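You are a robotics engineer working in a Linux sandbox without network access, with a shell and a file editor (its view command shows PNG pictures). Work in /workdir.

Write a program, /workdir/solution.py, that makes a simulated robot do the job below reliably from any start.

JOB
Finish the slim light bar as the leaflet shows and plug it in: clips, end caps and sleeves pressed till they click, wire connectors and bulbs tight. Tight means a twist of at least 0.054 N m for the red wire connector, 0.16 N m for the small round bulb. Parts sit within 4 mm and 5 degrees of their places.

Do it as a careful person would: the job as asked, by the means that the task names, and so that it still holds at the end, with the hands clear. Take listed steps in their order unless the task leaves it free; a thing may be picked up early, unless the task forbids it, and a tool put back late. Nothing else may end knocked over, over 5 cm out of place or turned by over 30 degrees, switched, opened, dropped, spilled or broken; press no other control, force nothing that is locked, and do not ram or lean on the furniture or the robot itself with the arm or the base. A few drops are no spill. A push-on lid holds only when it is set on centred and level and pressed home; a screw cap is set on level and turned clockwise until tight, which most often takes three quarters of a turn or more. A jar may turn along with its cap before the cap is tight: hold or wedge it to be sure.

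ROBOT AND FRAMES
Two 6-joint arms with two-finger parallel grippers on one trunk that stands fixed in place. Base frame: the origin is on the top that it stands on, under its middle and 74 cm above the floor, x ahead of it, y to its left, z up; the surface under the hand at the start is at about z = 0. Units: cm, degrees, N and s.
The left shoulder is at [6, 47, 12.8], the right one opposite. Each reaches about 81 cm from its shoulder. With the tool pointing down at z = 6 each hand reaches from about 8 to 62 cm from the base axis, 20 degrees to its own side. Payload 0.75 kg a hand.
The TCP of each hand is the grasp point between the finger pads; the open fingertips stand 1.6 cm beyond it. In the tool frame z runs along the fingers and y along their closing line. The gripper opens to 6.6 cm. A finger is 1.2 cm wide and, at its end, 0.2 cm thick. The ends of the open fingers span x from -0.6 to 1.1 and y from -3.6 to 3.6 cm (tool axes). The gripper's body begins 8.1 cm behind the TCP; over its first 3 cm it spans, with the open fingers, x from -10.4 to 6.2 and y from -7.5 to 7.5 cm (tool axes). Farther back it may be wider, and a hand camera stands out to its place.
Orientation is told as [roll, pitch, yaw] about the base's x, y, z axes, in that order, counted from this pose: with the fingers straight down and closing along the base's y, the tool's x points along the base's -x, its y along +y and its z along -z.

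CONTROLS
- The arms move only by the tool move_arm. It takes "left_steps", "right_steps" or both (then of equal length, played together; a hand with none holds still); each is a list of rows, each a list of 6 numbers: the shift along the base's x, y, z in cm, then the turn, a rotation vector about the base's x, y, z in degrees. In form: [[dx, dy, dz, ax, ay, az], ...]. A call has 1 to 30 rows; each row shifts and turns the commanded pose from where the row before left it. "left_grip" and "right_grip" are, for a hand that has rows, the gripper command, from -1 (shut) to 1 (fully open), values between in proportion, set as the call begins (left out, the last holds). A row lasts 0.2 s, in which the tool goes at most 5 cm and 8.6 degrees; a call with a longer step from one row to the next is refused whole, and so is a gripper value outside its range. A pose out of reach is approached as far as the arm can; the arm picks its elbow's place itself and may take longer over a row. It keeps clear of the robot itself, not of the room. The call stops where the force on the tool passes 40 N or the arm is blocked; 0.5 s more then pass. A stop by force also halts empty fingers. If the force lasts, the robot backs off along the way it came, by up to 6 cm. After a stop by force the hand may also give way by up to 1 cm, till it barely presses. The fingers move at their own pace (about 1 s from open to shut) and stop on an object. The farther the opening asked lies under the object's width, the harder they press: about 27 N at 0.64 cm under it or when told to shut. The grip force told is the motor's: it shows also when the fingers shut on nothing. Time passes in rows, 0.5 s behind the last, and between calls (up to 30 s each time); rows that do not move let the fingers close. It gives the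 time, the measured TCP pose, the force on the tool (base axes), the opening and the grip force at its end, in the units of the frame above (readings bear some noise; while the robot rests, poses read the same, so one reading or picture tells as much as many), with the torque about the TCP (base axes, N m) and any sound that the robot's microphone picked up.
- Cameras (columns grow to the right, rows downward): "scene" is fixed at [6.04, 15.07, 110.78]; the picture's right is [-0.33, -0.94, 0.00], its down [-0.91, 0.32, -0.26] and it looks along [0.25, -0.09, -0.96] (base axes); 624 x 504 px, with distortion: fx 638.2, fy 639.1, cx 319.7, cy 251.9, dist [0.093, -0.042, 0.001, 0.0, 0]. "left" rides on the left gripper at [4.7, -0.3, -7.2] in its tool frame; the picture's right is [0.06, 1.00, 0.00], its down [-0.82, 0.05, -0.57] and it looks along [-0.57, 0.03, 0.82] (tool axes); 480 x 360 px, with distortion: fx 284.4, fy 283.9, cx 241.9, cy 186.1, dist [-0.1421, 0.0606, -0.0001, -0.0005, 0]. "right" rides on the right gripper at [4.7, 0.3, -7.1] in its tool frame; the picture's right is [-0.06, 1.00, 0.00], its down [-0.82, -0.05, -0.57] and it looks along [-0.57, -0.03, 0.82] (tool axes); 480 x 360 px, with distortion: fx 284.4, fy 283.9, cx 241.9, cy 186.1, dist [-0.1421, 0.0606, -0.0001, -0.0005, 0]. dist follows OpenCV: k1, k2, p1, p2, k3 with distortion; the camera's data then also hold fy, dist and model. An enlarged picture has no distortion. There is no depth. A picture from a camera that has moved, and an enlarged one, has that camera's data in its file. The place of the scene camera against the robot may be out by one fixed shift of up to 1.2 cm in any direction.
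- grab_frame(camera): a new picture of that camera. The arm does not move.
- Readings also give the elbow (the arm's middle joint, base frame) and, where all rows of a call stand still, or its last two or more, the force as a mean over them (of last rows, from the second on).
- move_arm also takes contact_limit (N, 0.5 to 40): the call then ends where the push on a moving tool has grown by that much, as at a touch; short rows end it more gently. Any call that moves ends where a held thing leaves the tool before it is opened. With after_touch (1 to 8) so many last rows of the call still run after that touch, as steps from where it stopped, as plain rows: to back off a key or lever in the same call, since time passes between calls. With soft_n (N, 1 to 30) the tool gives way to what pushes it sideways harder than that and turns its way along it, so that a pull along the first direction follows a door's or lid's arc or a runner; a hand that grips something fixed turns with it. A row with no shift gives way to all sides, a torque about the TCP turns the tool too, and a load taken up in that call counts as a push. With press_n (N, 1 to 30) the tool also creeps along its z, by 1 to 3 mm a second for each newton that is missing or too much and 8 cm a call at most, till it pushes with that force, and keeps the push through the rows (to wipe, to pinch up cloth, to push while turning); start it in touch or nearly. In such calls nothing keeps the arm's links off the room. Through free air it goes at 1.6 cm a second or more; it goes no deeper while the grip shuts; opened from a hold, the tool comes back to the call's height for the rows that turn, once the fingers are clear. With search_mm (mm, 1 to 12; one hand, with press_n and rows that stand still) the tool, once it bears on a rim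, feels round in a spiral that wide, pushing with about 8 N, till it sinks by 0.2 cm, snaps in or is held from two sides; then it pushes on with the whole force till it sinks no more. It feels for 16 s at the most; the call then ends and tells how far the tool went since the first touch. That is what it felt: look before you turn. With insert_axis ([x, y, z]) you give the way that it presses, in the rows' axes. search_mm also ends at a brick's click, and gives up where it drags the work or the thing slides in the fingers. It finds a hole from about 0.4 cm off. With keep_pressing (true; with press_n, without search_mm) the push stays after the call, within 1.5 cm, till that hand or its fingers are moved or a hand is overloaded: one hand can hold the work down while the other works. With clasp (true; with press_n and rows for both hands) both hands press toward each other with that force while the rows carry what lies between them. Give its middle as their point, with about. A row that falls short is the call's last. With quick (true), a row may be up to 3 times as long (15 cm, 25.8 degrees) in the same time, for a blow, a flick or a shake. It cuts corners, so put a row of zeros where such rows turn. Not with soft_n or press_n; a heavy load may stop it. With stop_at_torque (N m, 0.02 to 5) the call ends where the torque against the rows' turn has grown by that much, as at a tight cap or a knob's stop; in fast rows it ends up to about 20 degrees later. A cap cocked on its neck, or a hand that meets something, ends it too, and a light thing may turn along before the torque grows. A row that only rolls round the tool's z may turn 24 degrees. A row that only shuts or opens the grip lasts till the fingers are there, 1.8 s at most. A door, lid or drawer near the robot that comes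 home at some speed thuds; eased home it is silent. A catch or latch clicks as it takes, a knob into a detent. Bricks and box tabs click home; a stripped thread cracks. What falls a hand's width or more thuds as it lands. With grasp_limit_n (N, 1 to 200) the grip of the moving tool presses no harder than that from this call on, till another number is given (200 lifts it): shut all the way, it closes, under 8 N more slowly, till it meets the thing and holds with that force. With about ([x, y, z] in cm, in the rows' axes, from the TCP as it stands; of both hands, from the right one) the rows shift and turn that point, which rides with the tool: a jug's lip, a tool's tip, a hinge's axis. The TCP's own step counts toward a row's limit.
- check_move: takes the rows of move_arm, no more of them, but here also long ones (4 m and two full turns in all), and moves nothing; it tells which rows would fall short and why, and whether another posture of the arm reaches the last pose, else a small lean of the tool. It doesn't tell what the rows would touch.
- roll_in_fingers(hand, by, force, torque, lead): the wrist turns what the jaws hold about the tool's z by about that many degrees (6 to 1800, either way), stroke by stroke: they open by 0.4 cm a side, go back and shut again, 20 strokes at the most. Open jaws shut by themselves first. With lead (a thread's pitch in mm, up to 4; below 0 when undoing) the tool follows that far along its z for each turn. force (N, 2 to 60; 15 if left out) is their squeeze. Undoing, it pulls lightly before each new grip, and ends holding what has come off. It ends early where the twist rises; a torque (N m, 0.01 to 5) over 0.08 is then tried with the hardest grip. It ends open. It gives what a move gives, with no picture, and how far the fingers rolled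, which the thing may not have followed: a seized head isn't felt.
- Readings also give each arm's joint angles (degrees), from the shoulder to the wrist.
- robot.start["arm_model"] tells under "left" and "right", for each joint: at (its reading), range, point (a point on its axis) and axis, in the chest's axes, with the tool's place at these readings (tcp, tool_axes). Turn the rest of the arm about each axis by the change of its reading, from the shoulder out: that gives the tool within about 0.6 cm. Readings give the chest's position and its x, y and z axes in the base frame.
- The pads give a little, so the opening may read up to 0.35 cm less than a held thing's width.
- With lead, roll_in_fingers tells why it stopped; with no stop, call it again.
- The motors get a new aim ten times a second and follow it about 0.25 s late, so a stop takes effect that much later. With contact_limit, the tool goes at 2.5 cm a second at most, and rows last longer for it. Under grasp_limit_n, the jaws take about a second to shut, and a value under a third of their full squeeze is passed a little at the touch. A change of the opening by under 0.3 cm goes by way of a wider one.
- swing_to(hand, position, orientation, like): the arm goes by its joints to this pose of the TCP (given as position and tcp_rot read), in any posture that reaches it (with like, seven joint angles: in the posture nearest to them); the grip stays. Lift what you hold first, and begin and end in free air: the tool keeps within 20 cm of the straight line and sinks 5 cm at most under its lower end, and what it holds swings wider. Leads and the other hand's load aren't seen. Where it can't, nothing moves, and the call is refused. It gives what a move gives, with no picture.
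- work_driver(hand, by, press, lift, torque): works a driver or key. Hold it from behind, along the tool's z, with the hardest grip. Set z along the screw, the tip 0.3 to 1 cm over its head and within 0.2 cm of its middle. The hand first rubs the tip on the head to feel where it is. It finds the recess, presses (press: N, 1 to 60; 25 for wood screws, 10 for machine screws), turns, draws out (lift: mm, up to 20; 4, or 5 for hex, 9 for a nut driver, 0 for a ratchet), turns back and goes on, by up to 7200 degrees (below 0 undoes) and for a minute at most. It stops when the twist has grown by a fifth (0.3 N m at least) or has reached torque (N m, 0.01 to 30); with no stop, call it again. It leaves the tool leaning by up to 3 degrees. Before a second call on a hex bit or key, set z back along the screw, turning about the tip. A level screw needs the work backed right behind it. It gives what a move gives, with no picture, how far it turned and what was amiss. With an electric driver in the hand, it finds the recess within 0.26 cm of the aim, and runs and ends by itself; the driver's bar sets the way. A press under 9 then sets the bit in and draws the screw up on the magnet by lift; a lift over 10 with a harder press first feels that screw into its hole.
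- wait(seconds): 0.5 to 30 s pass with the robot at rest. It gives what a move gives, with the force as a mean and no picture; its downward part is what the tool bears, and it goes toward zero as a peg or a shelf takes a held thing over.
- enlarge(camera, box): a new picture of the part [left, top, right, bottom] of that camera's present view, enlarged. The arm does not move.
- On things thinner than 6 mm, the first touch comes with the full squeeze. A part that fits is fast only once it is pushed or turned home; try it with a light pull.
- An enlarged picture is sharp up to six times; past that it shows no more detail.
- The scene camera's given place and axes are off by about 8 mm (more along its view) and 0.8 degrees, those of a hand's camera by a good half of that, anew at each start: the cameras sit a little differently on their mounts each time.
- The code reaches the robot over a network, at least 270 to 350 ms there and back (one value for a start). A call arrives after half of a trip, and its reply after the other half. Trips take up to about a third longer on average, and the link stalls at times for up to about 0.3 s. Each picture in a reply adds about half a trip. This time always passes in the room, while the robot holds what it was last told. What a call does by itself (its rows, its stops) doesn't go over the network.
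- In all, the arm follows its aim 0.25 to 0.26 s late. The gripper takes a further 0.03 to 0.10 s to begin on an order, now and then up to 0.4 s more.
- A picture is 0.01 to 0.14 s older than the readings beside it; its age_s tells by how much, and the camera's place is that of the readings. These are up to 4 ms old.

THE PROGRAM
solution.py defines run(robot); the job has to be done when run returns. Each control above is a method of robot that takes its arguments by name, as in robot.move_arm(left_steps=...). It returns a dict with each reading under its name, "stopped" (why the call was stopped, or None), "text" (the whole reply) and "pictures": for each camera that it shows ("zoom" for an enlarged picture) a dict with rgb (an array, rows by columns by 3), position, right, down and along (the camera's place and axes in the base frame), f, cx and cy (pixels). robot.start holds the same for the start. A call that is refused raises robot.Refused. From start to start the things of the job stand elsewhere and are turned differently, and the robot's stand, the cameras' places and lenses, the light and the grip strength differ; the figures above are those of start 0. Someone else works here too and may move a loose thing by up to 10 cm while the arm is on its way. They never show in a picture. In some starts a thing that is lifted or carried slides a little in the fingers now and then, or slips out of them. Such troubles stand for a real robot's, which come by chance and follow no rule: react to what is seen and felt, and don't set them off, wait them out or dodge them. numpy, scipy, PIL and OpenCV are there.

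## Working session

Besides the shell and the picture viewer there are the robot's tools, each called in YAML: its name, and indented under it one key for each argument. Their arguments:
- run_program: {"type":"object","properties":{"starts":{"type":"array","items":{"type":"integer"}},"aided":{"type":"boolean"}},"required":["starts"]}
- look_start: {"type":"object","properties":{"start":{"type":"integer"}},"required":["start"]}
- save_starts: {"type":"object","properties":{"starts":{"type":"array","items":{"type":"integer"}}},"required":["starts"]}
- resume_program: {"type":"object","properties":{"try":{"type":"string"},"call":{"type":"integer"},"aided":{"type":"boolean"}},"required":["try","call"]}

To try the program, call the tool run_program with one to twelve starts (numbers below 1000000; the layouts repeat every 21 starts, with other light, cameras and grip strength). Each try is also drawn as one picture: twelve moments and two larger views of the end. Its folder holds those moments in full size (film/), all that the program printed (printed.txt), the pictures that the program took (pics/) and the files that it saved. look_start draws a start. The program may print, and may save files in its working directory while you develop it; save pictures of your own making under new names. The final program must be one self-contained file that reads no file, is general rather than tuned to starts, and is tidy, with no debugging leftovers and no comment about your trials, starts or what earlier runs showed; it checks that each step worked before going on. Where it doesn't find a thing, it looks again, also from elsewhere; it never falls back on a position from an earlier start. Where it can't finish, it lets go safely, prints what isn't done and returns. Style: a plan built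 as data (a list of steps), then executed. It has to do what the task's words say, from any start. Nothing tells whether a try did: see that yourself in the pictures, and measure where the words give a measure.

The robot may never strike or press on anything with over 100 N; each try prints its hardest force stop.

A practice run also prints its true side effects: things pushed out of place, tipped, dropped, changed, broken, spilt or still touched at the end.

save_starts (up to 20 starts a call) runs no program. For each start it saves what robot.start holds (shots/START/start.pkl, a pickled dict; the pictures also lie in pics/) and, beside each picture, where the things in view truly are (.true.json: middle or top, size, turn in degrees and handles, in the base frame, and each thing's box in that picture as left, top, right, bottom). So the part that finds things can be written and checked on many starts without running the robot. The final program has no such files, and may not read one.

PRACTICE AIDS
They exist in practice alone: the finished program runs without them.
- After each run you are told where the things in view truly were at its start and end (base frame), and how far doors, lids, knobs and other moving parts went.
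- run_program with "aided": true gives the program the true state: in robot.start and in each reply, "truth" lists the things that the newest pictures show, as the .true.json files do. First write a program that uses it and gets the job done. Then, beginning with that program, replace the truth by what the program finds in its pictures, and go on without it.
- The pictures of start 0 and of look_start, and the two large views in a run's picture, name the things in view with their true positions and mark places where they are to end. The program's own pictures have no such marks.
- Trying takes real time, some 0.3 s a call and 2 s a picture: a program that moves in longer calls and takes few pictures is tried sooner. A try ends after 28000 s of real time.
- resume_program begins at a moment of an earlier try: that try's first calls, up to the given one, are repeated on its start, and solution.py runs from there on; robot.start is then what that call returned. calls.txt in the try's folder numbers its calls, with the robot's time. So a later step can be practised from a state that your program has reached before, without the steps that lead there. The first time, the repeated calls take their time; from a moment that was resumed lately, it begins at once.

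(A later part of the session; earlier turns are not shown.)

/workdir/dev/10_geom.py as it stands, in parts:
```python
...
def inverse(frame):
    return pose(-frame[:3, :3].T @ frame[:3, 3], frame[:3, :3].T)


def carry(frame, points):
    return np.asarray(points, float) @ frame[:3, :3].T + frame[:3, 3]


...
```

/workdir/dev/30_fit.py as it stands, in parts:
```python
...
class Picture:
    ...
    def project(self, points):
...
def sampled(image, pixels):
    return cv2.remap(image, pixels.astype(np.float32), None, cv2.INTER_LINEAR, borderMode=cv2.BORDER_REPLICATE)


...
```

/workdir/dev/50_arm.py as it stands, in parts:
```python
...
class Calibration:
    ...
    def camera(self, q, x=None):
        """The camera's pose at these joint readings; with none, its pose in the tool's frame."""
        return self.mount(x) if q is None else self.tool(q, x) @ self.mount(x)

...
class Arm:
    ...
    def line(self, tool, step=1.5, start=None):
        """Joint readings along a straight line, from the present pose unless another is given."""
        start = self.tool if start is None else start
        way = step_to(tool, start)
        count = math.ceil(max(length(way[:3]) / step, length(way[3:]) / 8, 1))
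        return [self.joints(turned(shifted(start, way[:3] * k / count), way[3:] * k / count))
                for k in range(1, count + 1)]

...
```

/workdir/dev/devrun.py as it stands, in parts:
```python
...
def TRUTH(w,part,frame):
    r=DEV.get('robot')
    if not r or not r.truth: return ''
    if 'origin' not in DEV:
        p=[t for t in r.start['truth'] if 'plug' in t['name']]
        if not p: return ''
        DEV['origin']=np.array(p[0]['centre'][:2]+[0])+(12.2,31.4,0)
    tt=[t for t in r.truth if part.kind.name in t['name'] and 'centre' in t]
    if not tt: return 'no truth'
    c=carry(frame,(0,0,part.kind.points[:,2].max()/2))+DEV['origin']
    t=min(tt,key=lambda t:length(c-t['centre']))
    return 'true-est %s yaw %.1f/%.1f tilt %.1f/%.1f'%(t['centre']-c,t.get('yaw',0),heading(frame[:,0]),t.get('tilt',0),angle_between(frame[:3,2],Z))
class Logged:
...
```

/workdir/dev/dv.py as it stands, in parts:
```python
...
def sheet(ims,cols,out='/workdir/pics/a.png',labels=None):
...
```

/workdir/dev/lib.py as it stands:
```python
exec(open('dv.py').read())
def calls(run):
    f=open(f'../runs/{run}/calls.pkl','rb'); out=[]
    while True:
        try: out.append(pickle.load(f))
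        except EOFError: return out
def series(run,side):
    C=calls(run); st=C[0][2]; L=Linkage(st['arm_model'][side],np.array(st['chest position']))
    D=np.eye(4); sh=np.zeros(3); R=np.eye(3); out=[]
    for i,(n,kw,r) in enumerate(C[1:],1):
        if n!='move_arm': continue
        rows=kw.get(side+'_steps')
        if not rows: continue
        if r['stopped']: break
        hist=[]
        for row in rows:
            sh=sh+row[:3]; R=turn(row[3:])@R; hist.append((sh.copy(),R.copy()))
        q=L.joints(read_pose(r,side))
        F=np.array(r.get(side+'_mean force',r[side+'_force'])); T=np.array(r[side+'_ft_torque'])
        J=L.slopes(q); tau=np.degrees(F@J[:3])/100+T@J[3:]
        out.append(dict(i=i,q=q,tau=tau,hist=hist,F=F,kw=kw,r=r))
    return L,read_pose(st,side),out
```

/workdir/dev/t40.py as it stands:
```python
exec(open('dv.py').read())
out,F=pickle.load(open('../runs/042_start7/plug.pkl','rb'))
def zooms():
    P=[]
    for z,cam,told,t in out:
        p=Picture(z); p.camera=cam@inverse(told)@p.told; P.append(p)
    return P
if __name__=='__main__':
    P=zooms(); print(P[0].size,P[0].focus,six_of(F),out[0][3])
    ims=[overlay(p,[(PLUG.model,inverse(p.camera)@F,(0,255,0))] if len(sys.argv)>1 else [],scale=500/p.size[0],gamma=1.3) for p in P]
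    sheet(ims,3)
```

resume_program:
  try: "041_start4"
  call: 273

```text
start 4: the program ran to its end; ended at 1034 s after 226 calls; force stops 0; side effects: vb cover is still touched; picture: runs/045_start4/film.png
truly, at the start (base frame, cm): brass cover middle [25.8, -1.5, 2.7], turned -90.0 degrees; yellow cord clip middle [16.2, 32.8, 1.0], turned -11.0 degrees; red wire connector middle [8.6, 14.9, 1.2], turned -116.0 degrees; black end cap middle [36.5, 44.4, 1.8], turned -88.0 degrees; yellow cord clip middle [33.6, 33.8, 1.9], turned -152.0 degrees; black end cap middle [52.0, -42.5, 1.8], turned -86.0 degrees; brass sleeve middle [47.8, -6.8, 2.0], turned -3.0 degrees; small round bulb middle [45.8, 25.6, 4.9], turned -90.0 degrees; brass sleeve middle [45.8, -15.2, 2.0], turned -90.0 degrees; small round bulb middle [60.9, 38.5, 4.0], turned 52.0 degrees; brass sleeve middle [45.8, -23.5, 2.0], turned -90.0 degrees; small round bulb middle [63.8, 23.1, 4.0], turned 41.0 degrees; brass sleeve middle [45.8, -31.8, 2.0], turned -90.0 degrees; small round bulb middle [45.4, 13.7, 4.9], turned 159.0 degrees; light bar plug middle [23.6, -32.9, 1.7], turned 180.0 degrees; slim light bar middle [35.8, -5.9, 4.4], turned -90.0 degrees
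truly, at the end (base frame, cm): brass cover middle [35.8, -1.5, 8.8], turned -90.0 degrees; black end cap middle [35.8, 22.6, 4.1], turned -90.0 degrees; yellow cord clip middle [35.8, -22.7, 3.3], turned -90.0 degrees; red wire connector middle [35.8, 10.0, 4.2], turned -13.0 degrees; black end cap middle [35.8, -25.7, 4.1], turned -90.0 degrees; brass sleeve middle [47.8, -6.8, 2.0], turned -3.0 degrees; small round bulb middle [45.8, 25.6, 4.9], turned -90.0 degrees; brass sleeve middle [45.8, -15.2, 2.0], turned -90.0 degrees; small round bulb middle [60.9, 38.5, 4.0], turned 52.0 degrees; brass sleeve middle [45.8, -23.5, 2.0], turned -90.0 degrees; small round bulb middle [63.8, 23.1, 4.0], turned 41.0 degrees; brass sleeve middle [45.8, -31.8, 2.0], turned -90.0 degrees; small round bulb middle [45.4, 13.7, 4.9], turned 159.0 degrees; light bar plug middle [23.6, -32.9, 1.7], turned 180.0 degrees; light bar kit board middle [36.3, -3.5, 1.2], turned -90.0 degrees; slim light bar middle [35.8, -5.9, 4.4], turned -90.0 degrees
```

```bash
cd /workdir/runs/045_start4; grep -E "RES|pop" log.txt | cut -d' ' -f4- | sort -s -k1,1 | cut -c1-260; cat printed.txt | tail
```

```text
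A 9 rms [0.09 0.1  0.2  0.34 0.22 0.18] y [ 0.05 -0.15 -0.03  0.07 -0.06  0.17  0.03 -0.09 -0.09] z [-0.1  -0.2  -0.07  0.28 -0.17  0.1  -0.01  0.05 -0.44]
A 9 rms [0.1  0.09 0.26 0.21 0.1  0.1 ] y [ 0.1  -0.11 -0.13 -0.09  0.04  0.12  0.   -0.07 -0.03] z [ 0.02  0.03 -0.51 -0.26  0.28  0.19  0.15  0.08 -0.39]
A 12 rms [0.06 0.08 0.2  0.23 0.17 0.12] y [ 0.12 -0.05 -0.07 -0.08 -0.    0.06  0.07 -0.08  0.02  0.06  0.01 -0.17] z [ 0.14 -0.16  0.1  -0.16 -0.09  0.11  0.24 -0.12  0.1   0.23  0.08 -0.51]
B 12 rms [0.05 0.08 0.17 0.14 0.14 0.09] y [ 0.1  -0.01 -0.09 -0.03 -0.01  0.05  0.1  -0.11 -0.14  0.02  0.07 -0.04] z [-0.3   0.08  0.13  0.03  0.05 -0.23  0.18 -0.08 -0.25  0.25  0.15 -0.08]
B 13 rms [0.06 0.08 0.23 0.23 0.15 0.1 ] y [ 0.03  0.02  0.04  0.11  0.    0.01 -0.24 -0.05 -0.02 -0.05 -0.04  0.05  0.04] z [-0.06 -0.18  0.1   0.07 -0.05  0.29 -0.56 -0.09  0.21 -0.04  0.31  0.16  0.26]
B 13 rms [0.05 0.08 0.15 0.15 0.13 0.14] y [ 0.15  0.12  0.02 -0.09 -0.07 -0.12 -0.06  0.   -0.05 -0.05  0.04  0.03 -0.04] z [ 0.1  -0.02 -0.09 -0.12 -0.09 -0.13  0.06  0.27  0.33 -0.02  0.22 -0.12  0.  ]
C 4 rms [0.04 0.06 0.22 0.16 0.08 0.17] y [ 0.11  0.    0.04 -0.02] z [-0.02 -0.43 -0.07  0.02]
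C 3 rms [0.02 0.07 0.51 0.34 0.21 0.16] y [-0.06 -0.09 -0.04] z [-0.83 -0.3  -0.12]
C 4 rms [0.06 0.05 0.32 0.16 0.11 0.21] y [-0.    0.04  0.02  0.09] z [-0.53 -0.24 -0.21  0.12]
D 5 rms [0.08 0.07 0.21 0.24 0.13 0.17] y [ 0.03  0.1  -0.05 -0.03 -0.1 ] z [ 0.    0.27 -0.32 -0.06 -0.2 ]
D 5 rms [0.05 0.09 0.14 0.14 0.11 0.13] y [ 0.07  0.07 -0.   -0.09 -0.15] z [ 0.07 -0.01 -0.07 -0.09 -0.28]
D 5 rms [0.03 0.07 0.25 0.24 0.16 0.09] y [-0.02 -0.01 -0.02 -0.   -0.14] z [-0.31  0.04  0.17 -0.32 -0.29]
E 16 rms [0.06 0.07 0.22 0.23 0.15 0.11] y [-0.05 -0.01  0.05 -0.03 -0.17 -0.07  0.01  0.07 -0.06  0.01  0.06  0.09 -0.01 -0.14  0.   -0.02] z [ 0.   -0.    0.02  0.   -0.63  0.22  0.34  0.26 -0.21 -0.21 -0.11  0.04  0.03  0.09  0.14  0.16]
E 16 rms [0.05 0.06 0.24 0.2  0.16 0.11] y [-0.02 -0.04 -0.02 -0.03 -0.07  0.    0.01  0.06  0.1  -0.12 -0.03 -0.06 -0.05 -0.06 -0.05 -0.09] z [-0.32  0.16  0.05 -0.01  0.17  0.21  0.16  0.02  0.38 -0.42  0.14 -0.03  0.05 -0.31 -0.4   0.22]
E 16 rms [0.07 0.08 0.23 0.3  0.2  0.17] y [ 0.07  0.11 -0.13  0.02  0.05 -0.06  0.15  0.05  0.1   0.09  0.01 -0.12 -0.05  0.08  0.02 -0.05] z [-0.09  0.57 -0.42 -0.28  0.01 -0.31  0.09  0.01  0.12  0.14  0.19 -0.1   0.03  0.22 -0.08 -0.03]
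F 12 rms [0.06 0.06 0.22 0.15 0.18 0.11] y [ 0.02 -0.03 -0.03 -0.06  0.03  0.06  0.08  0.01 -0.08 -0.05  0.12  0.03] z [ 0.36 -0.34 -0.12  0.29  0.12 -0.18  0.24  0.23 -0.18 -0.15 -0.01 -0.05]
F 12 rms [0.04 0.06 0.23 0.13 0.1  0.13] y [ 0.08 -0.05 -0.12  0.05  0.04  0.04  0.08 -0.04 -0.03 -0.08  0.   -0.  ] z [-0.06 -0.05 -0.19  0.25  0.05  0.02  0.3  -0.31  0.34 -0.44  0.07 -0.22]
F 9 rms [0.02 0.05 0.17 0.17 0.08 0.04] y [ 0.05 -0.01 -0.07 -0.04 -0.07  0.04  0.    0.02 -0.07] z [ 0.04 -0.32 -0.02 -0.04 -0.23  0.2  -0.05 -0.04 -0.21]
```

```bash
cd /workdir/runs; for f in */log.txt; do if grep -q "route cover" $f; then echo "== $f"; awk '/route cover/{p=1} /STEP 7/{p=0} p' $f | grep -E "route|poised|felt|pop|TROUBLE" | head -22 | sed -E 's/^[0-9]+ [0-9]+s +//' | sed -E 's/felt \[ *([-0-9.]+) +([-0-9.]+) +([-0-9.]+) +([-0-9.]+).*/(\1 \2 z\3 t\4)/' | tr '\n' ' ' | cut -c1-700; echo; fi; done
```

```text
== 028_start0/log.txt
route cover [-13.62   2.31   2.25] [(np.float64(1.2022927570491073), ('right', array([   0.  ,    0.  ,    2.6 ,  127.28, -127.28,   -0.  ])))] route sleeve [  9.94 -21.99   2.01] [(np.float64(0.013422730497523962), ('right', array([  0.,   0.,   2.,   0., 180.,   0.])))] 

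== 033_start0/log.txt
route cover [-13.63   2.28   2.19] R0(2) poised [-0.07 -0.03  5.95 -0.18  0.23  0.01] [ 57.06  45.25  42.91  -1.39  94.27 -31.81] (-0.02 0.02 z5. t-0.02) (-0.01 0.01 z4.18 t0.06) (-0.09 -0.09 z3.35 t-0.14) (-0.1 -0.09 z2.39 t-0.25) (-0.04 -0. z1.73 t-0.03) (-0.11 -0.09 z1.31 t-0.09) (0.02 -0.02 z0.99 t0.13) (-0.04 -0.13 z0.38 t-0.11) (0.06 -0.01 z0.14 t-0.29) (-0.07 -0.01 z0.15 t-0.39) 

== 033_start2/log.txt
route cover [-9.99 -0.    2.7 ] R0(1) poised [ 0.07  0.05  6.31  0.04 -0.02 -0.14] [ 55.82  32.67  64.12  -3.94  82.74 -33.76] (-0.05 0.08 z5.32 t0.11) (0.03 0.04 z4.32 t0.02) (0.02 -0.03 z3.34 t-0.07) (-0.01 -0.03 z2.34 t-0.) (0.02 0.08 z1.62 t0.) (0.05 0.02 z0.98 t0.08) (-0.09 -0.1 z0.23 t0.05) (-0.03 -0.06 z0.1 t0.21) (0.05 -0.03 z0.11 t0.15) 

== 036_start1/log.txt
route cover [-8.78  6.67  2.7 ] R0(2) poised [-0.   -0.09  6.27  0.01 -0.24  0.02] [ 58.81  24.66  76.58   1.47  77.09 -35.5 ] (-0.1 -0.02 z5.58 t0.23) (0.01 -0.07 z4.64 t-0.13) (-0.08 0.08 z3.83 t0.19) (-0.08 0.05 z3. t0.) (0.06 0.09 z2.09 t-0.2) (0.02 0.1 z1.64 t0.19) (-0.05 -0.12 z1.06 t0.16) (-0.08 -0.07 z0.44 t-0.13) (0.04 -0.03 z0.03 t-0.22) (0.03 -0.02 z0.03 t-0.17) 

== 036_start3/log.txt
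route cover [-9.96 -0.    2.71] L0(1) poised [ 0.2  -0.06  6.36 -0.05 -0.29  0.21] [-53.96  26.87  73.71   2.05  76.23  35.86] (-0.16 0.05 z5.33 t0.2) (-0.12 0.07 z4.3 t0.08) (-0.15 0.16 z3.42 t1.15) (-0.09 0.22 z2.37 t3.91) (-0.06 0.26 z1.89 t4.55) (-0.06 0.03 z1.37 t3.36) (-0.04 0.16 z0.73 t0.82) (-0.1 0.05 z0.17 t0.32) (-0.07 0.03 z-0.03 t-0.14) 

== 036_start4/log.txt
route cover [-9.98 -0.01  2.68] R0(1) poised [-0.23  0.05  5.73 -0.35  0.23 -0.05] [ 57.13  42.04  48.66   0.22  89.32 -32.17] (-0.03 0.05 z4.88 t-0.) (0.02 0.02 z4.13 t0.05) (0.04 -0.01 z3.51 t0.07) (-0.06 -0.03 z2.85 t-0.08) (-0.05 -0.05 z2.07 t-0.08) (-0.02 -0.01 z1.93 t0.24) (-0.09 -0.19 z1.08 t-0.27) >> move_arm {'heard': 'pop'} (-0.04 -0.16 z0.27 t-0.09) (-0.03 -0.06 z0.14 t0.09) 

== 036_start9/log.txt
route cover [-9.97 -0.01  2.68] R0(1) poised [-0.1  -0.18  6.23 -0.13  0.08 -0.09] [ 56.88  41.73  48.61   0.5   89.63 -33.73] (0.03 0.1 z5.24 t-0.04) (0.14 0.07 z4.58 t0.1) (0.08 -0.1 z3.67 t0.15) (0.14 0.06 z3.35 t0.39) (0. 0.03 z2.32 t0.06) (0.1 -0.08 z1.74 t-0.07) (0.15 0.04 z1.59 t0.12) (0.08 -0.1 z0.95 t0.16) (0. -0.15 z0.06 t0.02) 

== 041_start1/log.txt
route cover [-8.8   6.7   2.69] R0(2) poised [-0.   -0.02  6.37  0.2  -0.03 -0.01] [ 58.7   24.68  76.29   1.9   77.29 -35.8 ] (0.02 -0.03 z5.58 t0.01) (-0.08 -0.04 z4.77 t0.29) (-0.01 -0.05 z3.88 t-0.05) (-0.04 0.04 z2.99 t-0.02) (-0.01 -0.11 z2.09 t-0.07) (0.03 -0.09 z1.64 t0.04) (-0.06 -0.08 z1.1 t-0.04) (-0.09 -0.01 z0.99 t-0.) (0. -0.13 z0.63 t-0.53) (-0.12 -0.08 z0.02 t0.03) (-0.05 -0.1 z-0.01 t0.04) 

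== 041_start16/log.txt
route cover [-9.99 -0.02  2.71] R0(1) poised [-0.02 -0.02  5.81 -0.29  0.22 -0.28] [ 58.38  43.91  46.31  -3.81  90.55 -32.69] (0.1 0.14 z5.02 t0.25) (0.03 0.06 z4.09 t0.15) (0.02 -0. z3.35 t0.09) (0.04 0.11 z2.81 t0.34) (0.09 -0.01 z1.99 t-0.02) (-0.01 0.03 z1.31 t0.03) (0.01 -0.13 z0.81 t0.39) (0.12 0.1 z0.62 t0.17) (-0.06 -0. z0.42 t0.38) (0.05 0.02 z0.15 t0.1) (0.06 0.06 z0.07 t0.25) (0.03 0.08 z0. t0.12) (0.02 0.07 z-0.02 t0.05) 

== 041_start4/log.txt
route cover [-9.98 -0.02  2.71] R0(1) poised [-0.03 -0.02  5.51 -0.25  0.59  0.16] [ 57.01  42.86  47.43   0.28  89.64 -32.39] (0.17 -0.01 z4.53 t-0.05) (0.13 0.15 z4.08 t0.25) (0.14 0.23 z3.68 t0.52) (0.06 0.15 z3.04 t2.37) (-0.01 0.23 z2.61 t3.36) (0.07 0.2 z2.54 t3.65) (0.17 0.27 z2.46 t3.66) (0.21 0.31 z2.47 t3.74) (-0.11 -0.12 z1.24 t1.52) >> move_arm {'heard': 'pop'} TROUBLE the cover has pushed a latch open >> move_arm {'stopped': 'stopped in row 4 (right hand): the force on the tool passed its limit at 40 N (the readings are from after the stop); the commanded pose is now the measured one', 'heard': 'pop'} TROUBLE the arm did not get where it was sent >> move_arm {'heard': 'pop'} TRO

== 041_start7/log.txt
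route cover [-13.57  -3.6    2.74] L0(1) poised [-0.04  0.11  6.21  0.14 -0.15  0.12] [-52.25  28.63  71.02   0.57  82.06  37.56] (-0.08 0.11 z5.28 t0.01) (-0.02 0.07 z4.36 t0.14) (0.01 -0.03 z3.36 t0.11) (-0.08 0.07 z2.42 t0.14) (0.01 0.04 z1.66 t-0.11) (-0.08 0.11 z0.91 t0.19) (-0.04 -0.03 z0.33 t-0.12) (-0.06 0.01 z0. t-0.22) (-0.07 -0.09 z-0.01 t-0.36) 

== 043_start4/log.txt
route cover [-9.98 -0.02  2.71] R0(1) >> move_arm {'heard': 'pop'} >> move_arm {'heard': 'pop'} 

== 044_start4/log.txt
route cover [-9.98 -0.02  2.71] R0(1) 

== 045_start4/log.txt
route cover [-9.98 -0.02  2.71] R0(1) 
```

```bash
cd /workdir/runs; for r in 041_start7 041_start16 041_start1; do echo "== $r"; awk '/STEP 15/{p=1} p' $r/log.txt | grep -v -E "  bar |follow" | cut -c1-170 | head -${N:-62}; done | sed -E 's/^([0-9]+) [0-9]+s +/\1 /; s/true-est/TE/; s/  +/ /g' | head -175
```

```text
== 041_start7
642 STEP 15 plug [ 0.4 -31.82 3.48] real 1379
642 route plug [-12.15 -31.87 1.69] R45u(10)
645 sight 0.55 [-0.02 0.06 -0.03 -0.27 0. -0.2 ] TE [-0.02 -0.1 0.03] yaw 180.0/116.1 tilt 90.0/89.6
647 sight 0.51 [ 0.07 0.1 -0.01 -0.18 -0.09 -1.22] TE [-0.04 -0.2 0.03] yaw 180.0/115.2 tilt 90.0/89.4
650 gripped 2.18 33.2 [ 0.04 0.03 0.06 0.17 -0.07 -0.14]
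652 feel narrow 0.61 wide 0.72 [ 1.45 0.02 1.07 -0.39 20.68 -0.72]
652 feel 0.71/57/0.1 [ 1.45 0.03 1.07 -0.42 20.7 -0.75] TE [-0.13 -0.11 0.84] yaw 179.0/89.4 tilt 90.0/68.5
652 poise 0.5 [ 0.4 -31.82 3.48 0. 0. 0. ]
655 feel narrow 0.63 wide 0.61 [-0.06 0.11 0.13 -1.19 -0.03 -0.36]
655 feel 0.63/53/0.9 [ 0.01 0.06 -0. -0.33 -0.02 0.22] TE [ 0.72 -0.01 0.53] yaw 91.0/0.1 tilt 21.0/0.7
657 feel 0.65/55/0.4 [ 0.01 0.02 -0.02 -0.14 -0.01 -0.14] TE [ 0.79 -0.01 0.51] yaw 91.0/0.4 tilt 21.0/0.4
659 feel 0.64/54/0.3 [ 0.01 0.01 -0.01 -0.08 0. -0.16] TE [0.74 0.03 0.41] yaw 91.0/0.2 tilt 21.0/0.5
659 poised [-0.06 -0.01 1.95 0.07 0.48 0.23] [29.7 26.12 82.55 13.9 94.49 30.6 ]
660 push 0 [-0.12 -0.09 1.42 -0. 0.28 0.12] [ 0.4 0.8 -2.2] False
661 feel 0.65/55/0.2 [ 0.01 0.01 -0.02 -0.01 -0.01 -0.09] TE [0.7 0.03 0.43] yaw 91.0/0.2 tilt 21.0/0.2
661 felt [-0.11 -0.11 1.43 0.03 0.23 0.2 ]
662 push 0 [-0.16 -0.15 1.17 -0.14 0.34 0.2 ] [ 2.9 -0.4 3.9] False
663 feel 0.65/55/0.2 [ 0. 0.01 -0.01 -0.02 0.02 -0.08] TE [0.75 0.03 0.37] yaw 91.0/0.3 tilt 21.0/0.4
663 felt [-0.16 -0.11 1.19 -0.07 0.35 0.27]
664 push 0 [-0.14 -0.05 1.18 0.21 0.24 -0.05] [6.4 1. 7.2] False
665 feel 0.64/54/0.1 [ 0. 0. 0. 0.04 0.02 -0.04] TE [ 0.74 -0.01 0.37] yaw 90.0/0.0 tilt 21.0/0.3
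665 felt [-0.16 -0.07 1.19 0.16 0.27 0.02]
666 push 4 [-0.14 -0.01 1.2 0.25 0.17 -0.02] [5. 2. 6.1] False
667 feel 0.64/53/0.2 [-0. 0.02 0. -0.13 0.01 0.05] TE [ 0.73 -0.05 0.39] yaw 90.0/-0.1 tilt 21.0/0.4
667 felt [-0.13 -0.01 1.17 0.34 0.15 -0.13]
668 push 9 [-0.09 0.03 1.15 0.42 -0.15 0.15] [4.4 2.6 5.2] False
669 feel 0.58/48/0.2 [ 0.01 0.01 -0. -0.04 0.05 -0.05] TE [ 0.72 -0.01 0.4 ] yaw 90.0/0.2 tilt 22.0/0.5
669 felt [-0.11 0.05 1.16 0.5 -0.08 0.16]
670 push 14 [-0.08 0.06 1.11 0.32 -0.28 0.25] [-2.5 0.2 5. ] False
671 feel 0.68/53/0.7 [ 0.04 0.04 -0.01 -0.26 0.16 0.16] TE [ 0.84 -0.08 0.4 ] yaw 90.0/-0.0 tilt 23.0/0.5
671 felt [-0.13 0.12 1.16 0.53 -0.13 -0.02]
672 >> move_arm {'stopped': 'stopped in row 11 (right hand): the force on the tool passed its limit at 40 N (the readings are from after the stop); the comman
672 push 18 [-0.09 0.1 1.15 0.61 -0.22 0.24] [-4.7 -2. -0.3] False
673 feel narrow 0.60 wide 0.71 [-1.37 0.04 -0.66 -0.67 -7.23 -0.26]
673 feel 0.71/50/0.1 [-1.37 0.05 -0.66 -0.78 -7.25 -0.29] TE [-0.4 -0.07 0.37] yaw 90.0/0.3 tilt 23.0/7.6
673 felt [ 1.42 0.15 1.21 1.48 -7.47 0.35]
675 feel 0.73/52/0.6 [ 0.01 0. -0.05 0.21 -0.14 -0.18] TE [-0.33 -0.1 0.36] yaw 90.0/0.3 tilt 16.0/0.1
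675 poise 0.8 [ 0.4 -31.82 3.48 0. 0. 0. ]
677 feel 0.74/53/0.4 [ 0.02 0. -0.03 0.09 0.04 -0.11] TE [-0.42 -0.1 0.35] yaw 90.0/0.1 tilt 16.0/0.2
679 feel 0.75/53/0.3 [ 0.01 0. -0.02 0.08 0.02 -0.13] TE [-0.42 -0.09 0.31] yaw 90.0/0.4 tilt 16.0/0.1
681 feel 0.72/51/0.2 [ 0.01 0. -0.02 0.07 -0.01 -0.12] TE [-0.41 -0.09 0.32] yaw 89.0/0.1 tilt 16.0/0.2
681 poised [ 0.01 0.01 1.84 -0.15 0.12 0.1 ] [29.24 29.05 80.61 16.2 99.86 31.4 ]
682 push 0 [ 0.03 -0.02 1.37 -0.06 0.02 -0.01] [8.5 3.4 0.1] False
683 feel 0.70/50/0.1 [ 0. 0. -0.01 0.01 -0.01 -0.02] TE [-0.43 -0.07 0.29] yaw 89.0/-0.0 tilt 16.0/0.0
683 felt [ 0.03 -0.01 1.37 -0.03 -0.01 -0.01]
684 push 0 [-0.02 0.05 1.3 0.3 0.07 -0.02] [8.8 3.4 7.1] False
685 feel 0.72/51/0.1 [ 0.01 0.01 -0.01 -0.03 -0.02 -0.02] TE [-0.41 -0.12 0.34] yaw 89.0/0.0 tilt 16.0/0.3
685 felt [0.01 0.05 1.32 0.34 0.01 0.01]
686 push 4 [ 0.02 0.1 1.31 0.5 -0.1 0.01] [-1.8 -0.6 5.4] False
687 feel 0.72/51/0.1 [ 0.01 0. -0.01 -0.01 0.01 -0. ] TE [-0.4 -0.05 0.33] yaw 89.0/0.0 tilt 16.0/0.5
687 felt [ 0. 0.09 1.33 0.48 -0.09 0.02]
688 push 9 [ 0.04 0.13 1.33 0.47 -0.29 0.13] [-2.7 -0.5 5.4] False
689 feel 0.71/50/0.1 [ 0.01 -0. -0.01 0.01 -0. -0.05] TE [-0.41 -0.09 0.32] yaw 89.0/0.2 tilt 16.0/0.5
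689 felt [ 0.02 0.13 1.34 0.48 -0.27 0.2 ]
690 push 14 [-0. 0.17 1.27 0.56 -0.27 0.15] [13.2 6.9 8.4] False
691 feel 0.71/50/0.2 [ 0.01 0. -0.01 -0.04 -0.04 -0.08] TE [-0.38 -0.15 0.31] yaw 89.0/0.2 tilt 16.0/0.7
691 felt [-0.01 0.2 1.25 0.66 -0.32 0.22]
692 >> move_arm {'stopped': 'stopped in row 11 (right hand): the force on the tool passed its limit at 40 N (the readings are from after the stop); the comman
692 push 18 [-0.14 0.22 1.24 0.67 -0.12 0.22] [-5.2 -2.8 0.1] False
693 feel 0.67/49/0.3 [ 0.02 0.01 -0.03 -0.06 -0.03 -0.07] TE [-0.38 -0.07 0.29] yaw 89.0/0.3 tilt 16.0/0.7
693 felt [-0.12 0.22 1.27 0.7 -0.17 0.27]
694 >> move_arm {'stopped': 'stopped in row 11 (right hand): the force on the tool passed its limit at 40 N (the readings are from after the stop); the comman
== 041_start16
651 STEP 15 plug [ 0.4 -31.82 3.48] real 1411
651 route plug [-12.14 -31.87 1.68] R60u(13)
654 sight 0.58 [-0.11 -0.04 -0.02 -0.03 0.06 1.7 ] TE [-0.03 0.01 0.04] yaw 180.0/114.8 tilt 90.0/89.9
656 sight 0.56 [ 0.03 0.04 -0. -0.02 0.06 -0.64] TE [-0.03 -0.03 0.04] yaw 180.0/85.1 tilt 90.0/89.9
659 gripped 2.19 32.2 [-0.01 -0.03 0.1 -0.14 -0.04 -0.01]
661 feel narrow 0.60 wide 0.63 [-0.21 -0.05 0.04 0.78 -2.92 1.04]
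661 feel 0.60/102/1.2 [-0.11 -0.03 -0.06 0.19 -2.23 0.06] TE [-0.07 -0.18 -0.01] yaw 180.0/-84.7 tilt 90.0/92.1
661 poise inf [ 0.4 -31.82 3.48 0. 0. 0. ]
661 TROUBLE the plug lies badly in the fingers
662 poise 1.6 [-12.18 -28.91 1.65 69.49 -68.98 69.63]
664 feel 0.62/104/0.2 [-0.01 -0. 0. -0. -0.15 -0.07] TE [ 0.01 -0.18 0.04] yaw 180.0/-104.9 tilt 88.0/90.2
666 feel 0.63/106/0.2 [-0.02 0.01 0.02 -0.04 -0.08 -0.03] TE [ 0.02 -0.14 0.04] yaw 180.0/148.9 tilt 88.0/89.9
668 feel 0.63/104/0.5 [-0.01 0. 0.01 -0.16 -0.05 -0.28] TE [-0.03 -0.22 0.05] yaw -180.0/4.0 tilt 88.0/90.0
669 put down [ 0.06 0.09 -0.01 0.17 0.12 0.1 ] TE [-0.09 -0.21 0.06] yaw 180.0/-17.2 tilt 88.0/90.0
673 route plug [-12.1 -31.79 1.65] R60u(14)
675 sight 0.57 [-0.04 -0.25 -0.01 0.04 0.03 0.46] TE [-0.07 0.03 0.06] yaw 180.0/-26.0 tilt 90.0/90.1
677 sight 0.55 [ 0.03 0.04 0.03 0.11 0.01 -0.47] TE [-0.08 -0.01 0.03] yaw 180.0/-48.8 tilt 90.0/90.2
680 gripped 2.17 32.3 [-0.14 -0.04 -0.07 -0.22 -0.03 -0.03]
682 feel narrow 0.63 wide 0.63 [-0.09 -0. -0.03 0.37 -2.22 0.21]
682 feel 0.63/104/1.2 [-0.07 0. -0.05 0.25 -2. 0.21] TE [-0.05 -0.16 -0.01] yaw -179.0/-82.6 tilt 90.0/92.2
682 poise 3.4 [ 0.4 -31.82 3.48 0. 0. 180. ]
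685 feel 0.65/109/0.6 [ 0.01 -0.02 0.01 -0.08 0.37 0.44] TE [-0. -0.04 0.05] yaw -90.0/-179.9 tilt 3.0/1.4
687 feel 0.63/105/0.2 [ 0.02 -0.01 0.01 0.03 0.39 0.08] TE [ 0.01 -0. 0.1 ] yaw -90.0/-179.3 tilt 2.0/1.3
689 feel 0.62/105/0.5 [ 0.03 -0.01 0.01 0.26 0.76 -0.09] TE [ 0. -0.03 0.05] yaw -90.0/-179.1 tilt 2.0/1.5
689 poised [ 0.26 0.25 2.11 0.17 -1.44 0.91] [ 52.17 -7.37 155.56 -111.93 45.07 -36.56]
690 push 0 [ 0.05 0.31 1.7 0.08 -0.42 0.62] [ 2.7 2.6 -2. ] False
691 feel 0.60/101/0.3 [ 0.01 -0. -0.01 0.12 0.3 -0.06] TE [-0.03 0.02 0.04] yaw -90.0/-179.2 tilt 1.0/0.8
691 felt [ 0.06 0.3 1.72 0.09 -0.77 0.79]
692 push 0 [ 0.13 0.26 1.6 0.41 -0.76 0.59] [-0.5 -2. 2.2] False
693 feel 0.60/102/0.4 [ 0.03 0.01 -0.02 -0.1 0.38 -0.22] TE [ 0.02 -0.02 0.03] yaw -90.0/-179.4 tilt 1.0/1.1
693 felt [ 0.12 0.25 1.63 0.15 -1.11 0.57]
694 push 4 [ 0.27 0.18 1.64 0.35 -0.92 0.73] [-1.7 1.3 0.9] False
695 feel 0.62/104/0.1 [ 0. 0.01 -0. -0.04 0.01 -0.08] TE [ 0.05 -0.05 0.01] yaw -90.0/-179.3 tilt 0.0/1.0
695 felt [ 0.3 0.18 1.65 0.32 -1. 0.73]
696 push 9 [ 0.16 0.25 1.62 0.35 -0.96 0.42] [ 1.5 -1.3 3. ] False
697 feel 0.61/103/0.1 [ 0.01 -0. -0.01 0.07 -0.03 0.01] TE [-0.01 -0.01 0.04] yaw -90.0/-179.5 tilt 0.0/0.9
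697 felt [ 0.15 0.25 1.62 0.36 -0.87 0.49]
699 feel 0.60/101/0.2 [-0. 0. -0.02 0.02 -0.1 -0.06] TE [ 0.04 -0. 0.03] yaw -90.0/-179.6 tilt 1.0/0.2
699 poise 3.1 [ 0.4 -31.82 3.48 0. 0. 180. ]
701 feel 0.63/106/0.1 [ 0. -0.01 0.01 0.12 0.1 -0. ] TE [0.06 0.02 0.02] yaw -90.0/-179.6 tilt 0.0/0.4
703 feel 0.60/103/0.4 [ 0.02 0.02 -0.01 -0.14 0.14 -0.25] TE [ 0.03 -0.02 -0.01] yaw -91.0/-179.8 tilt 1.0/0.7
705 feel 0.58/98/0.4 [-0.01 -0.02 0. 0.22 -0.04 0.23] TE [ 0. 0.04 -0.03] yaw -91.0/-179.9 tilt 1.0/0.2
705 poised [-0.01 -0.02 1.79 0.15 0.14 0.08] [ 51.77 -7.84 154.86 -108.02 43.3 -39.48]
706 push 0 [ 0.03 0.05 1.65 0.57 -0.6 -0.07] [-1.6 -5.1 1.9] False
707 feel 0.62/104/0.2 [-0.01 -0.01 0.02 0.15 0.02 0.1 ] TE [0.01 0. 0.05] yaw -91.0/180.0 tilt 0.0/0.9
707 felt [ 0.01 0.05 1.61 0.66 -0.55 -0.01]
708 push 0 [ 0.06 0.08 1.35 0.39 -0.3 0.05] [-1.8 2.7 -1.8] False
709 feel 0.60/95/0.2 [-0.02 0. -0.01 -0.02 -0.4 -0.02] TE [ 0.04 -0.04 -0. ] yaw -91.0/-179.9 tilt 1.0/0.4
709 felt [0.06 0.07 1.36 0.4 0.04 0.05]
710 push 0 [ 0.09 0.02 1.16 0.27 -0.65 0.05] [-0.7 -0.6 -1.6] False
711 feel 0.59/90/0.2 [-0.01 -0.01 0. 0.09 -0.08 0.07] TE [ 0.06 0.02 -0. ] yaw -91.0/-179.9 tilt 0.0/0.6
711 felt [ 0.07 0.01 1.16 0.4 -0.5 0.07]
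712 push 0 [ 0.12 0.03 1.14 0.22 -0.85 0.2 ] [-3.2 0.3 1.7] False
713 feel 0.60/92/0.4 [-0.01 -0. -0.04 0.1 -0.62 -0.11] TE [ 0.03 -0. 0.02] yaw -91.0/-179.7 tilt 1.0/0.4
713 felt [ 0.08 0.04 1.14 0.29 -0.27 0.35]
714 push 4 [-0.11 0.05 0.69 0.46 -0.09 -0.03] [ 5.4 -1.3 -4.9] False
715 feel 0.59/89/0.1 [ 0. -0. -0. 0.09 -0.04 -0.07] TE [-0.01 0. -0.03] yaw -91.0/-179.8 tilt 1.0/0.4
715 felt [-0.09 0.03 0.69 0.39 -0.04 0.16]
716 push 4 [-0.02 0. 0.55 0.49 -0.58 0.01] [ 3.4 -5.4 2.4] False
717 feel 0.59/88/0.2 [ 0.01 0. 0. 0.14 0.14 -0.13] TE [ 0.02 0.02 -0.01] yaw -91.0/-179.9 tilt 1.0/0.8
717 felt [ 0.01 0.02 0.57 0.42 -0.67 0.15]
718 push 9 [ 0. 0.04 0.37 0.77 -0.37 -0.05] [ 3.7 -3.6 -3.2] False
== 041_start1
679 STEP 15 plug [ 0.4 -31.82 3.48] real 1441
679 route plug [-12.15 -31.89 1.67] R130u+R55u(41)
682 sight 0.65 [-0.06 -0.03 0. 0.11 -0. 1.14] TE [-0.06 0.03 0.03] yaw 180.0/-106.2 tilt 90.0/90.0
684 sight 0.60 [ 0. -0.03 -0.02 0.02 0.05 -0.51] TE [-0.04 0.06 0.06] yaw 180.0/-50.2 tilt 90.0/90.1
687 gripped 2.2 31.4 [-0.04 -0.03 -0.01 -0.28 0.19 -0.06]
689 feel narrow 0.63 wide 0.66 [ 0.06 0.05 -0.12 -1.61 -1.34 -1.41]
689 feel 0.63/118/0.6 [ 0.02 0. -0.06 -0. -0.9 0.15] TE [-0.02 0.04 0.05] yaw -180.0/-91.9 tilt 90.0/91.2
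689 poise 1.2 [-12.48 -18.43 1.67 90.73 -52.38 90.73]
691 feel 0.62/115/0.3 [-0. -0.01 -0. 0.04 -0.05 0.28] TE [-0.01 0.02 -0.03] yaw -149.0/-173.2 tilt 89.0/89.9
693 feel 0.60/113/0.2 [-0. -0. 0. 0.1 0.07 0.1 ] TE [-0.01 0.01 -0.03] yaw -149.0/174.2 tilt 89.0/89.9
695 feel 0.58/107/0.2 [-0. 0. 0.01 0.2 0.12 0.08] TE [-0.04 0.08 -0.06] yaw -149.0/172.5 tilt 89.0/89.9
696 put down [-0.03 0.06 -0.01 0.04 0.03 0.17] TE [-0.03 0. 0.04] yaw -149.0/-48.5 tilt 89.0/90.0
698 route plug [-11.02 -20.94 1.67] R55u(11)
700 sight 0.33 [ 1.47 0.17 -0.01 -0.08 -0.07 -32.18] TE [-0.07 -0.14 0.04] yaw 174.0/127.2 tilt 90.0/90.0
702 sight 0.51 [ 0.11 -0.14 -0.02 -0.07 -0.03 -4.75] TE [ 0.02 -0.01 0.05] yaw 174.0/115.8 tilt 90.0/89.9
705 gripped 2.16 31.9 [ 0.14 0.06 0.11 0.27 -0.35 -0.21]
707 feel narrow 0.62 wide 0.68 [ 0.45 0. 0.32 0.05 20.45 0.2 ]
707 feel 0.62/89/1.3 [-0. 0.03 0.03 -0.09 1.44 0.35] TE [-0.08 0.02 -0.07] yaw 173.0/72.5 tilt 90.0/88.5
707 poise 1.8 [ 0.4 -31.82 3.48 0. 0. 0. ]
710 feel 0.55/81/0.5 [-0.01 -0. -0.03 0.16 -0.44 -0.37] TE [-0.1 0. 0.06] yaw 91.0/0.8 tilt 2.0/0.9
712 feel 0.56/85/0.2 [-0. -0.01 -0.01 0.16 -0.04 0.01] TE [-0.14 0.01 0.03] yaw 90.0/0.2 tilt 1.0/0.5
714 feel 0.56/84/0.1 [ 0.01 -0.01 -0.01 0.04 0.06 0.05] TE [-0.13 0.01 -0.01] yaw 90.0/0.2 tilt 2.0/0.4
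714 poised [-0.18 0.02 2.07 0.07 0.34 0.21] [ 11.67 24.53 100.29 10.52 106.05 5.45]
715 push 0 [ 0.06 -0.07 1.54 0.1 -0.26 0. ] [-1.8 0.5 -1.4] False
716 feel 0.52/76/0.2 [ 0. -0.01 -0. 0.02 0.02 0.13] TE [-0.15 0.11 0.01] yaw 90.0/-0.1 tilt 2.0/0.2
716 felt [ 0.06 -0.08 1.55 0.01 -0.19 -0.07]
717 push 0 [-0.03 -0.01 1.18 0.23 0.14 -0.08] [8.8 2. 1.7] False
718 feel 0.56/77/0.1 [ 0. 0. -0. -0.05 0.03 0.04] TE [-0.18 0.06 -0.02] yaw 90.0/-0.1 tilt 2.0/0.3
718 felt [-0.03 -0.04 1.18 0.21 0.16 -0.15]
719 push 0 [-0.07 -0.04 0.91 0.06 0.34 -0.18] [-0.7 0.7 3.4] False
720 feel 0.56/78/0.2 [ 0. 0.01 -0. -0.12 0. -0.07] TE [-0.14 0.05 0.05] yaw 90.0/-0.3 tilt 2.0/0.4
720 felt [-0.08 -0.02 0.91 0.23 0.31 -0.26]
721 push 0 [-0.08 -0.03 0.69 0.35 0.43 -0.12] [2.5 0. 4.6] False
722 feel 0.56/78/0.2 [ 0.01 0.01 -0.01 -0.05 0.02 -0.06] TE [-0.14 0.06 0.04] yaw 90.0/-0.1 tilt 2.0/0.6
722 felt [-0.08 -0.02 0.72 0.45 0.43 -0.14]
723 push 0 [-0.07 -0.03 0.66 0.2 0.39 -0.32] [2. 0.5 6.7] False
724 feel 0.57/82/1.3 [ 0.01 0.04 -0.01 -0.48 0.08 -1.1 ] TE [-0.15 0.06 -0.01] yaw 90.0/-0.1 tilt 2.0/1.5
724 felt [-0.07 0.02 0.67 1.38 0.47 -0.06]
725 push 4 [-0.06 0.03 0.55 0.26 0.21 -0.32] [0.3 0.8 6.6] False
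726 feel 0.59/85/0.4 [ 0. 0.03 0. -0.28 0.04 -0.28] TE [-0.15 0.1 0.01] yaw 89.0/-0.4 tilt 2.0/0.7
726 felt [-0.06 0.04 0.55 0.66 0.27 -0.38]
727 >> move_arm {'heard': 'snap'}
727 push 9 [-0.04 0.05 0.1 0.23 0.22 -0.12] [0.9 1.8 0.9] True
729 confirm 9 [-0.04 0.05 0.09 0.23 0.22 -0.12] 2.16 [True] TE [-0.17 0.08 -0.03] yaw 90.0/-0.1 tilt 2.0/0.3
733 END real 1542
```

```bash
cd /workdir/dev; python3 t40.py x
```

```text
[480 358] [832.4 832.4] [-12.11 -28.9    1.68  69.92  68.66 -69.82] true-est [-0.05 -0.04  0.01] yaw 180.0/-29.4 tilt 90.0/89.9
```

View /workdir/pics/a.png

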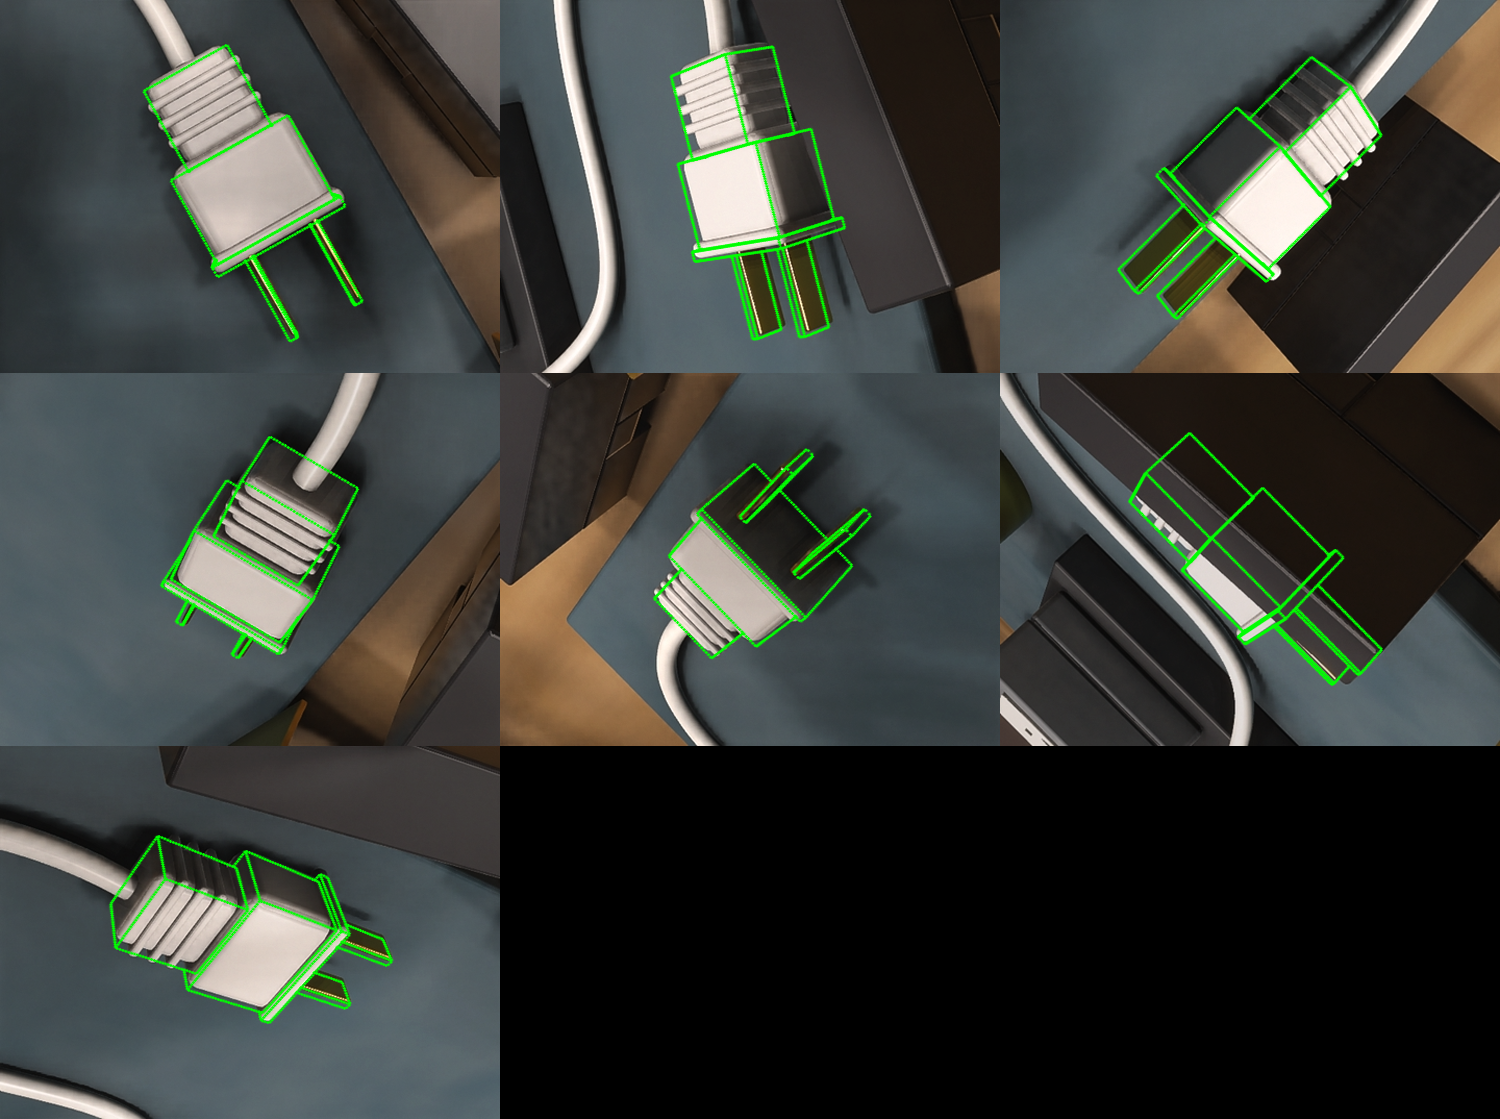

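```bash
cd /workdir/dev; cat > t46.py <<'EOF'
exec(open('t40.py').read().split("if __name__")[0].replace("exec(open('dv.py').read())","exec(open('lib.py').read())"))
P=zooms()
def rect(p,plane,val,F=F):
    a,b=np.meshgrid(np.arange(-0.3,5.3,0.008),np.arange(-1.5,1.5,0.008))
    pts=np.dstack([0*a+val,b,a]) if plane=='x' else np.dstack([b,0*a+val,a])
    im=sampled(p.rgb,p.project(carry(inverse(p.camera)@F,pts))); im=(255*(im/255)**0.8).astype(np.uint8)
    for z in np.arange(0,5.1,0.5): cv2.line(im,(int((z+0.3)/0.008),0),(int((z+0.3)/0.008),12),(0,255,0)); cv2.putText(im,str(z),(int((z+0.3)/0.008)-10,26),0,0.4,(0,255,0))
    for y in np.arange(-1,1.1,0.5): cv2.line(im,(0,int((y+1.5)/0.008)),(12,int((y+1.5)/0.008)),(0,255,0))
    return im
for p in P: print(carry(inverse(F),p.camera[:3,3]))
up=np.sign(F[2,0])
sheet([rect(P[0],'x',0),rect(P[0],'x',0.6*up),rect(P[1],'x',0.6*up),rect(P[2],'x',0.6*up),rect(P[1],'y',0.637*np.sign(carry(inverse(F),P[1].camera[:3,3])[1])),rect(P[2],'y',0.637*np.sign(carry(inverse(F),P[2].camera[:3,3])[1]))],2)
EOF
python3 t46.py
```

```text
[-15.11  -0.23   2.81]
[-11.48 -13.85   2.99]
[-9.31 11.73  2.39]
[-8.85  0.2  14.44]
[-9.17 -0.2  -9.37]
[ -6.57 -16.55   3.02]
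[-10.6   -7.56  10.19]
```

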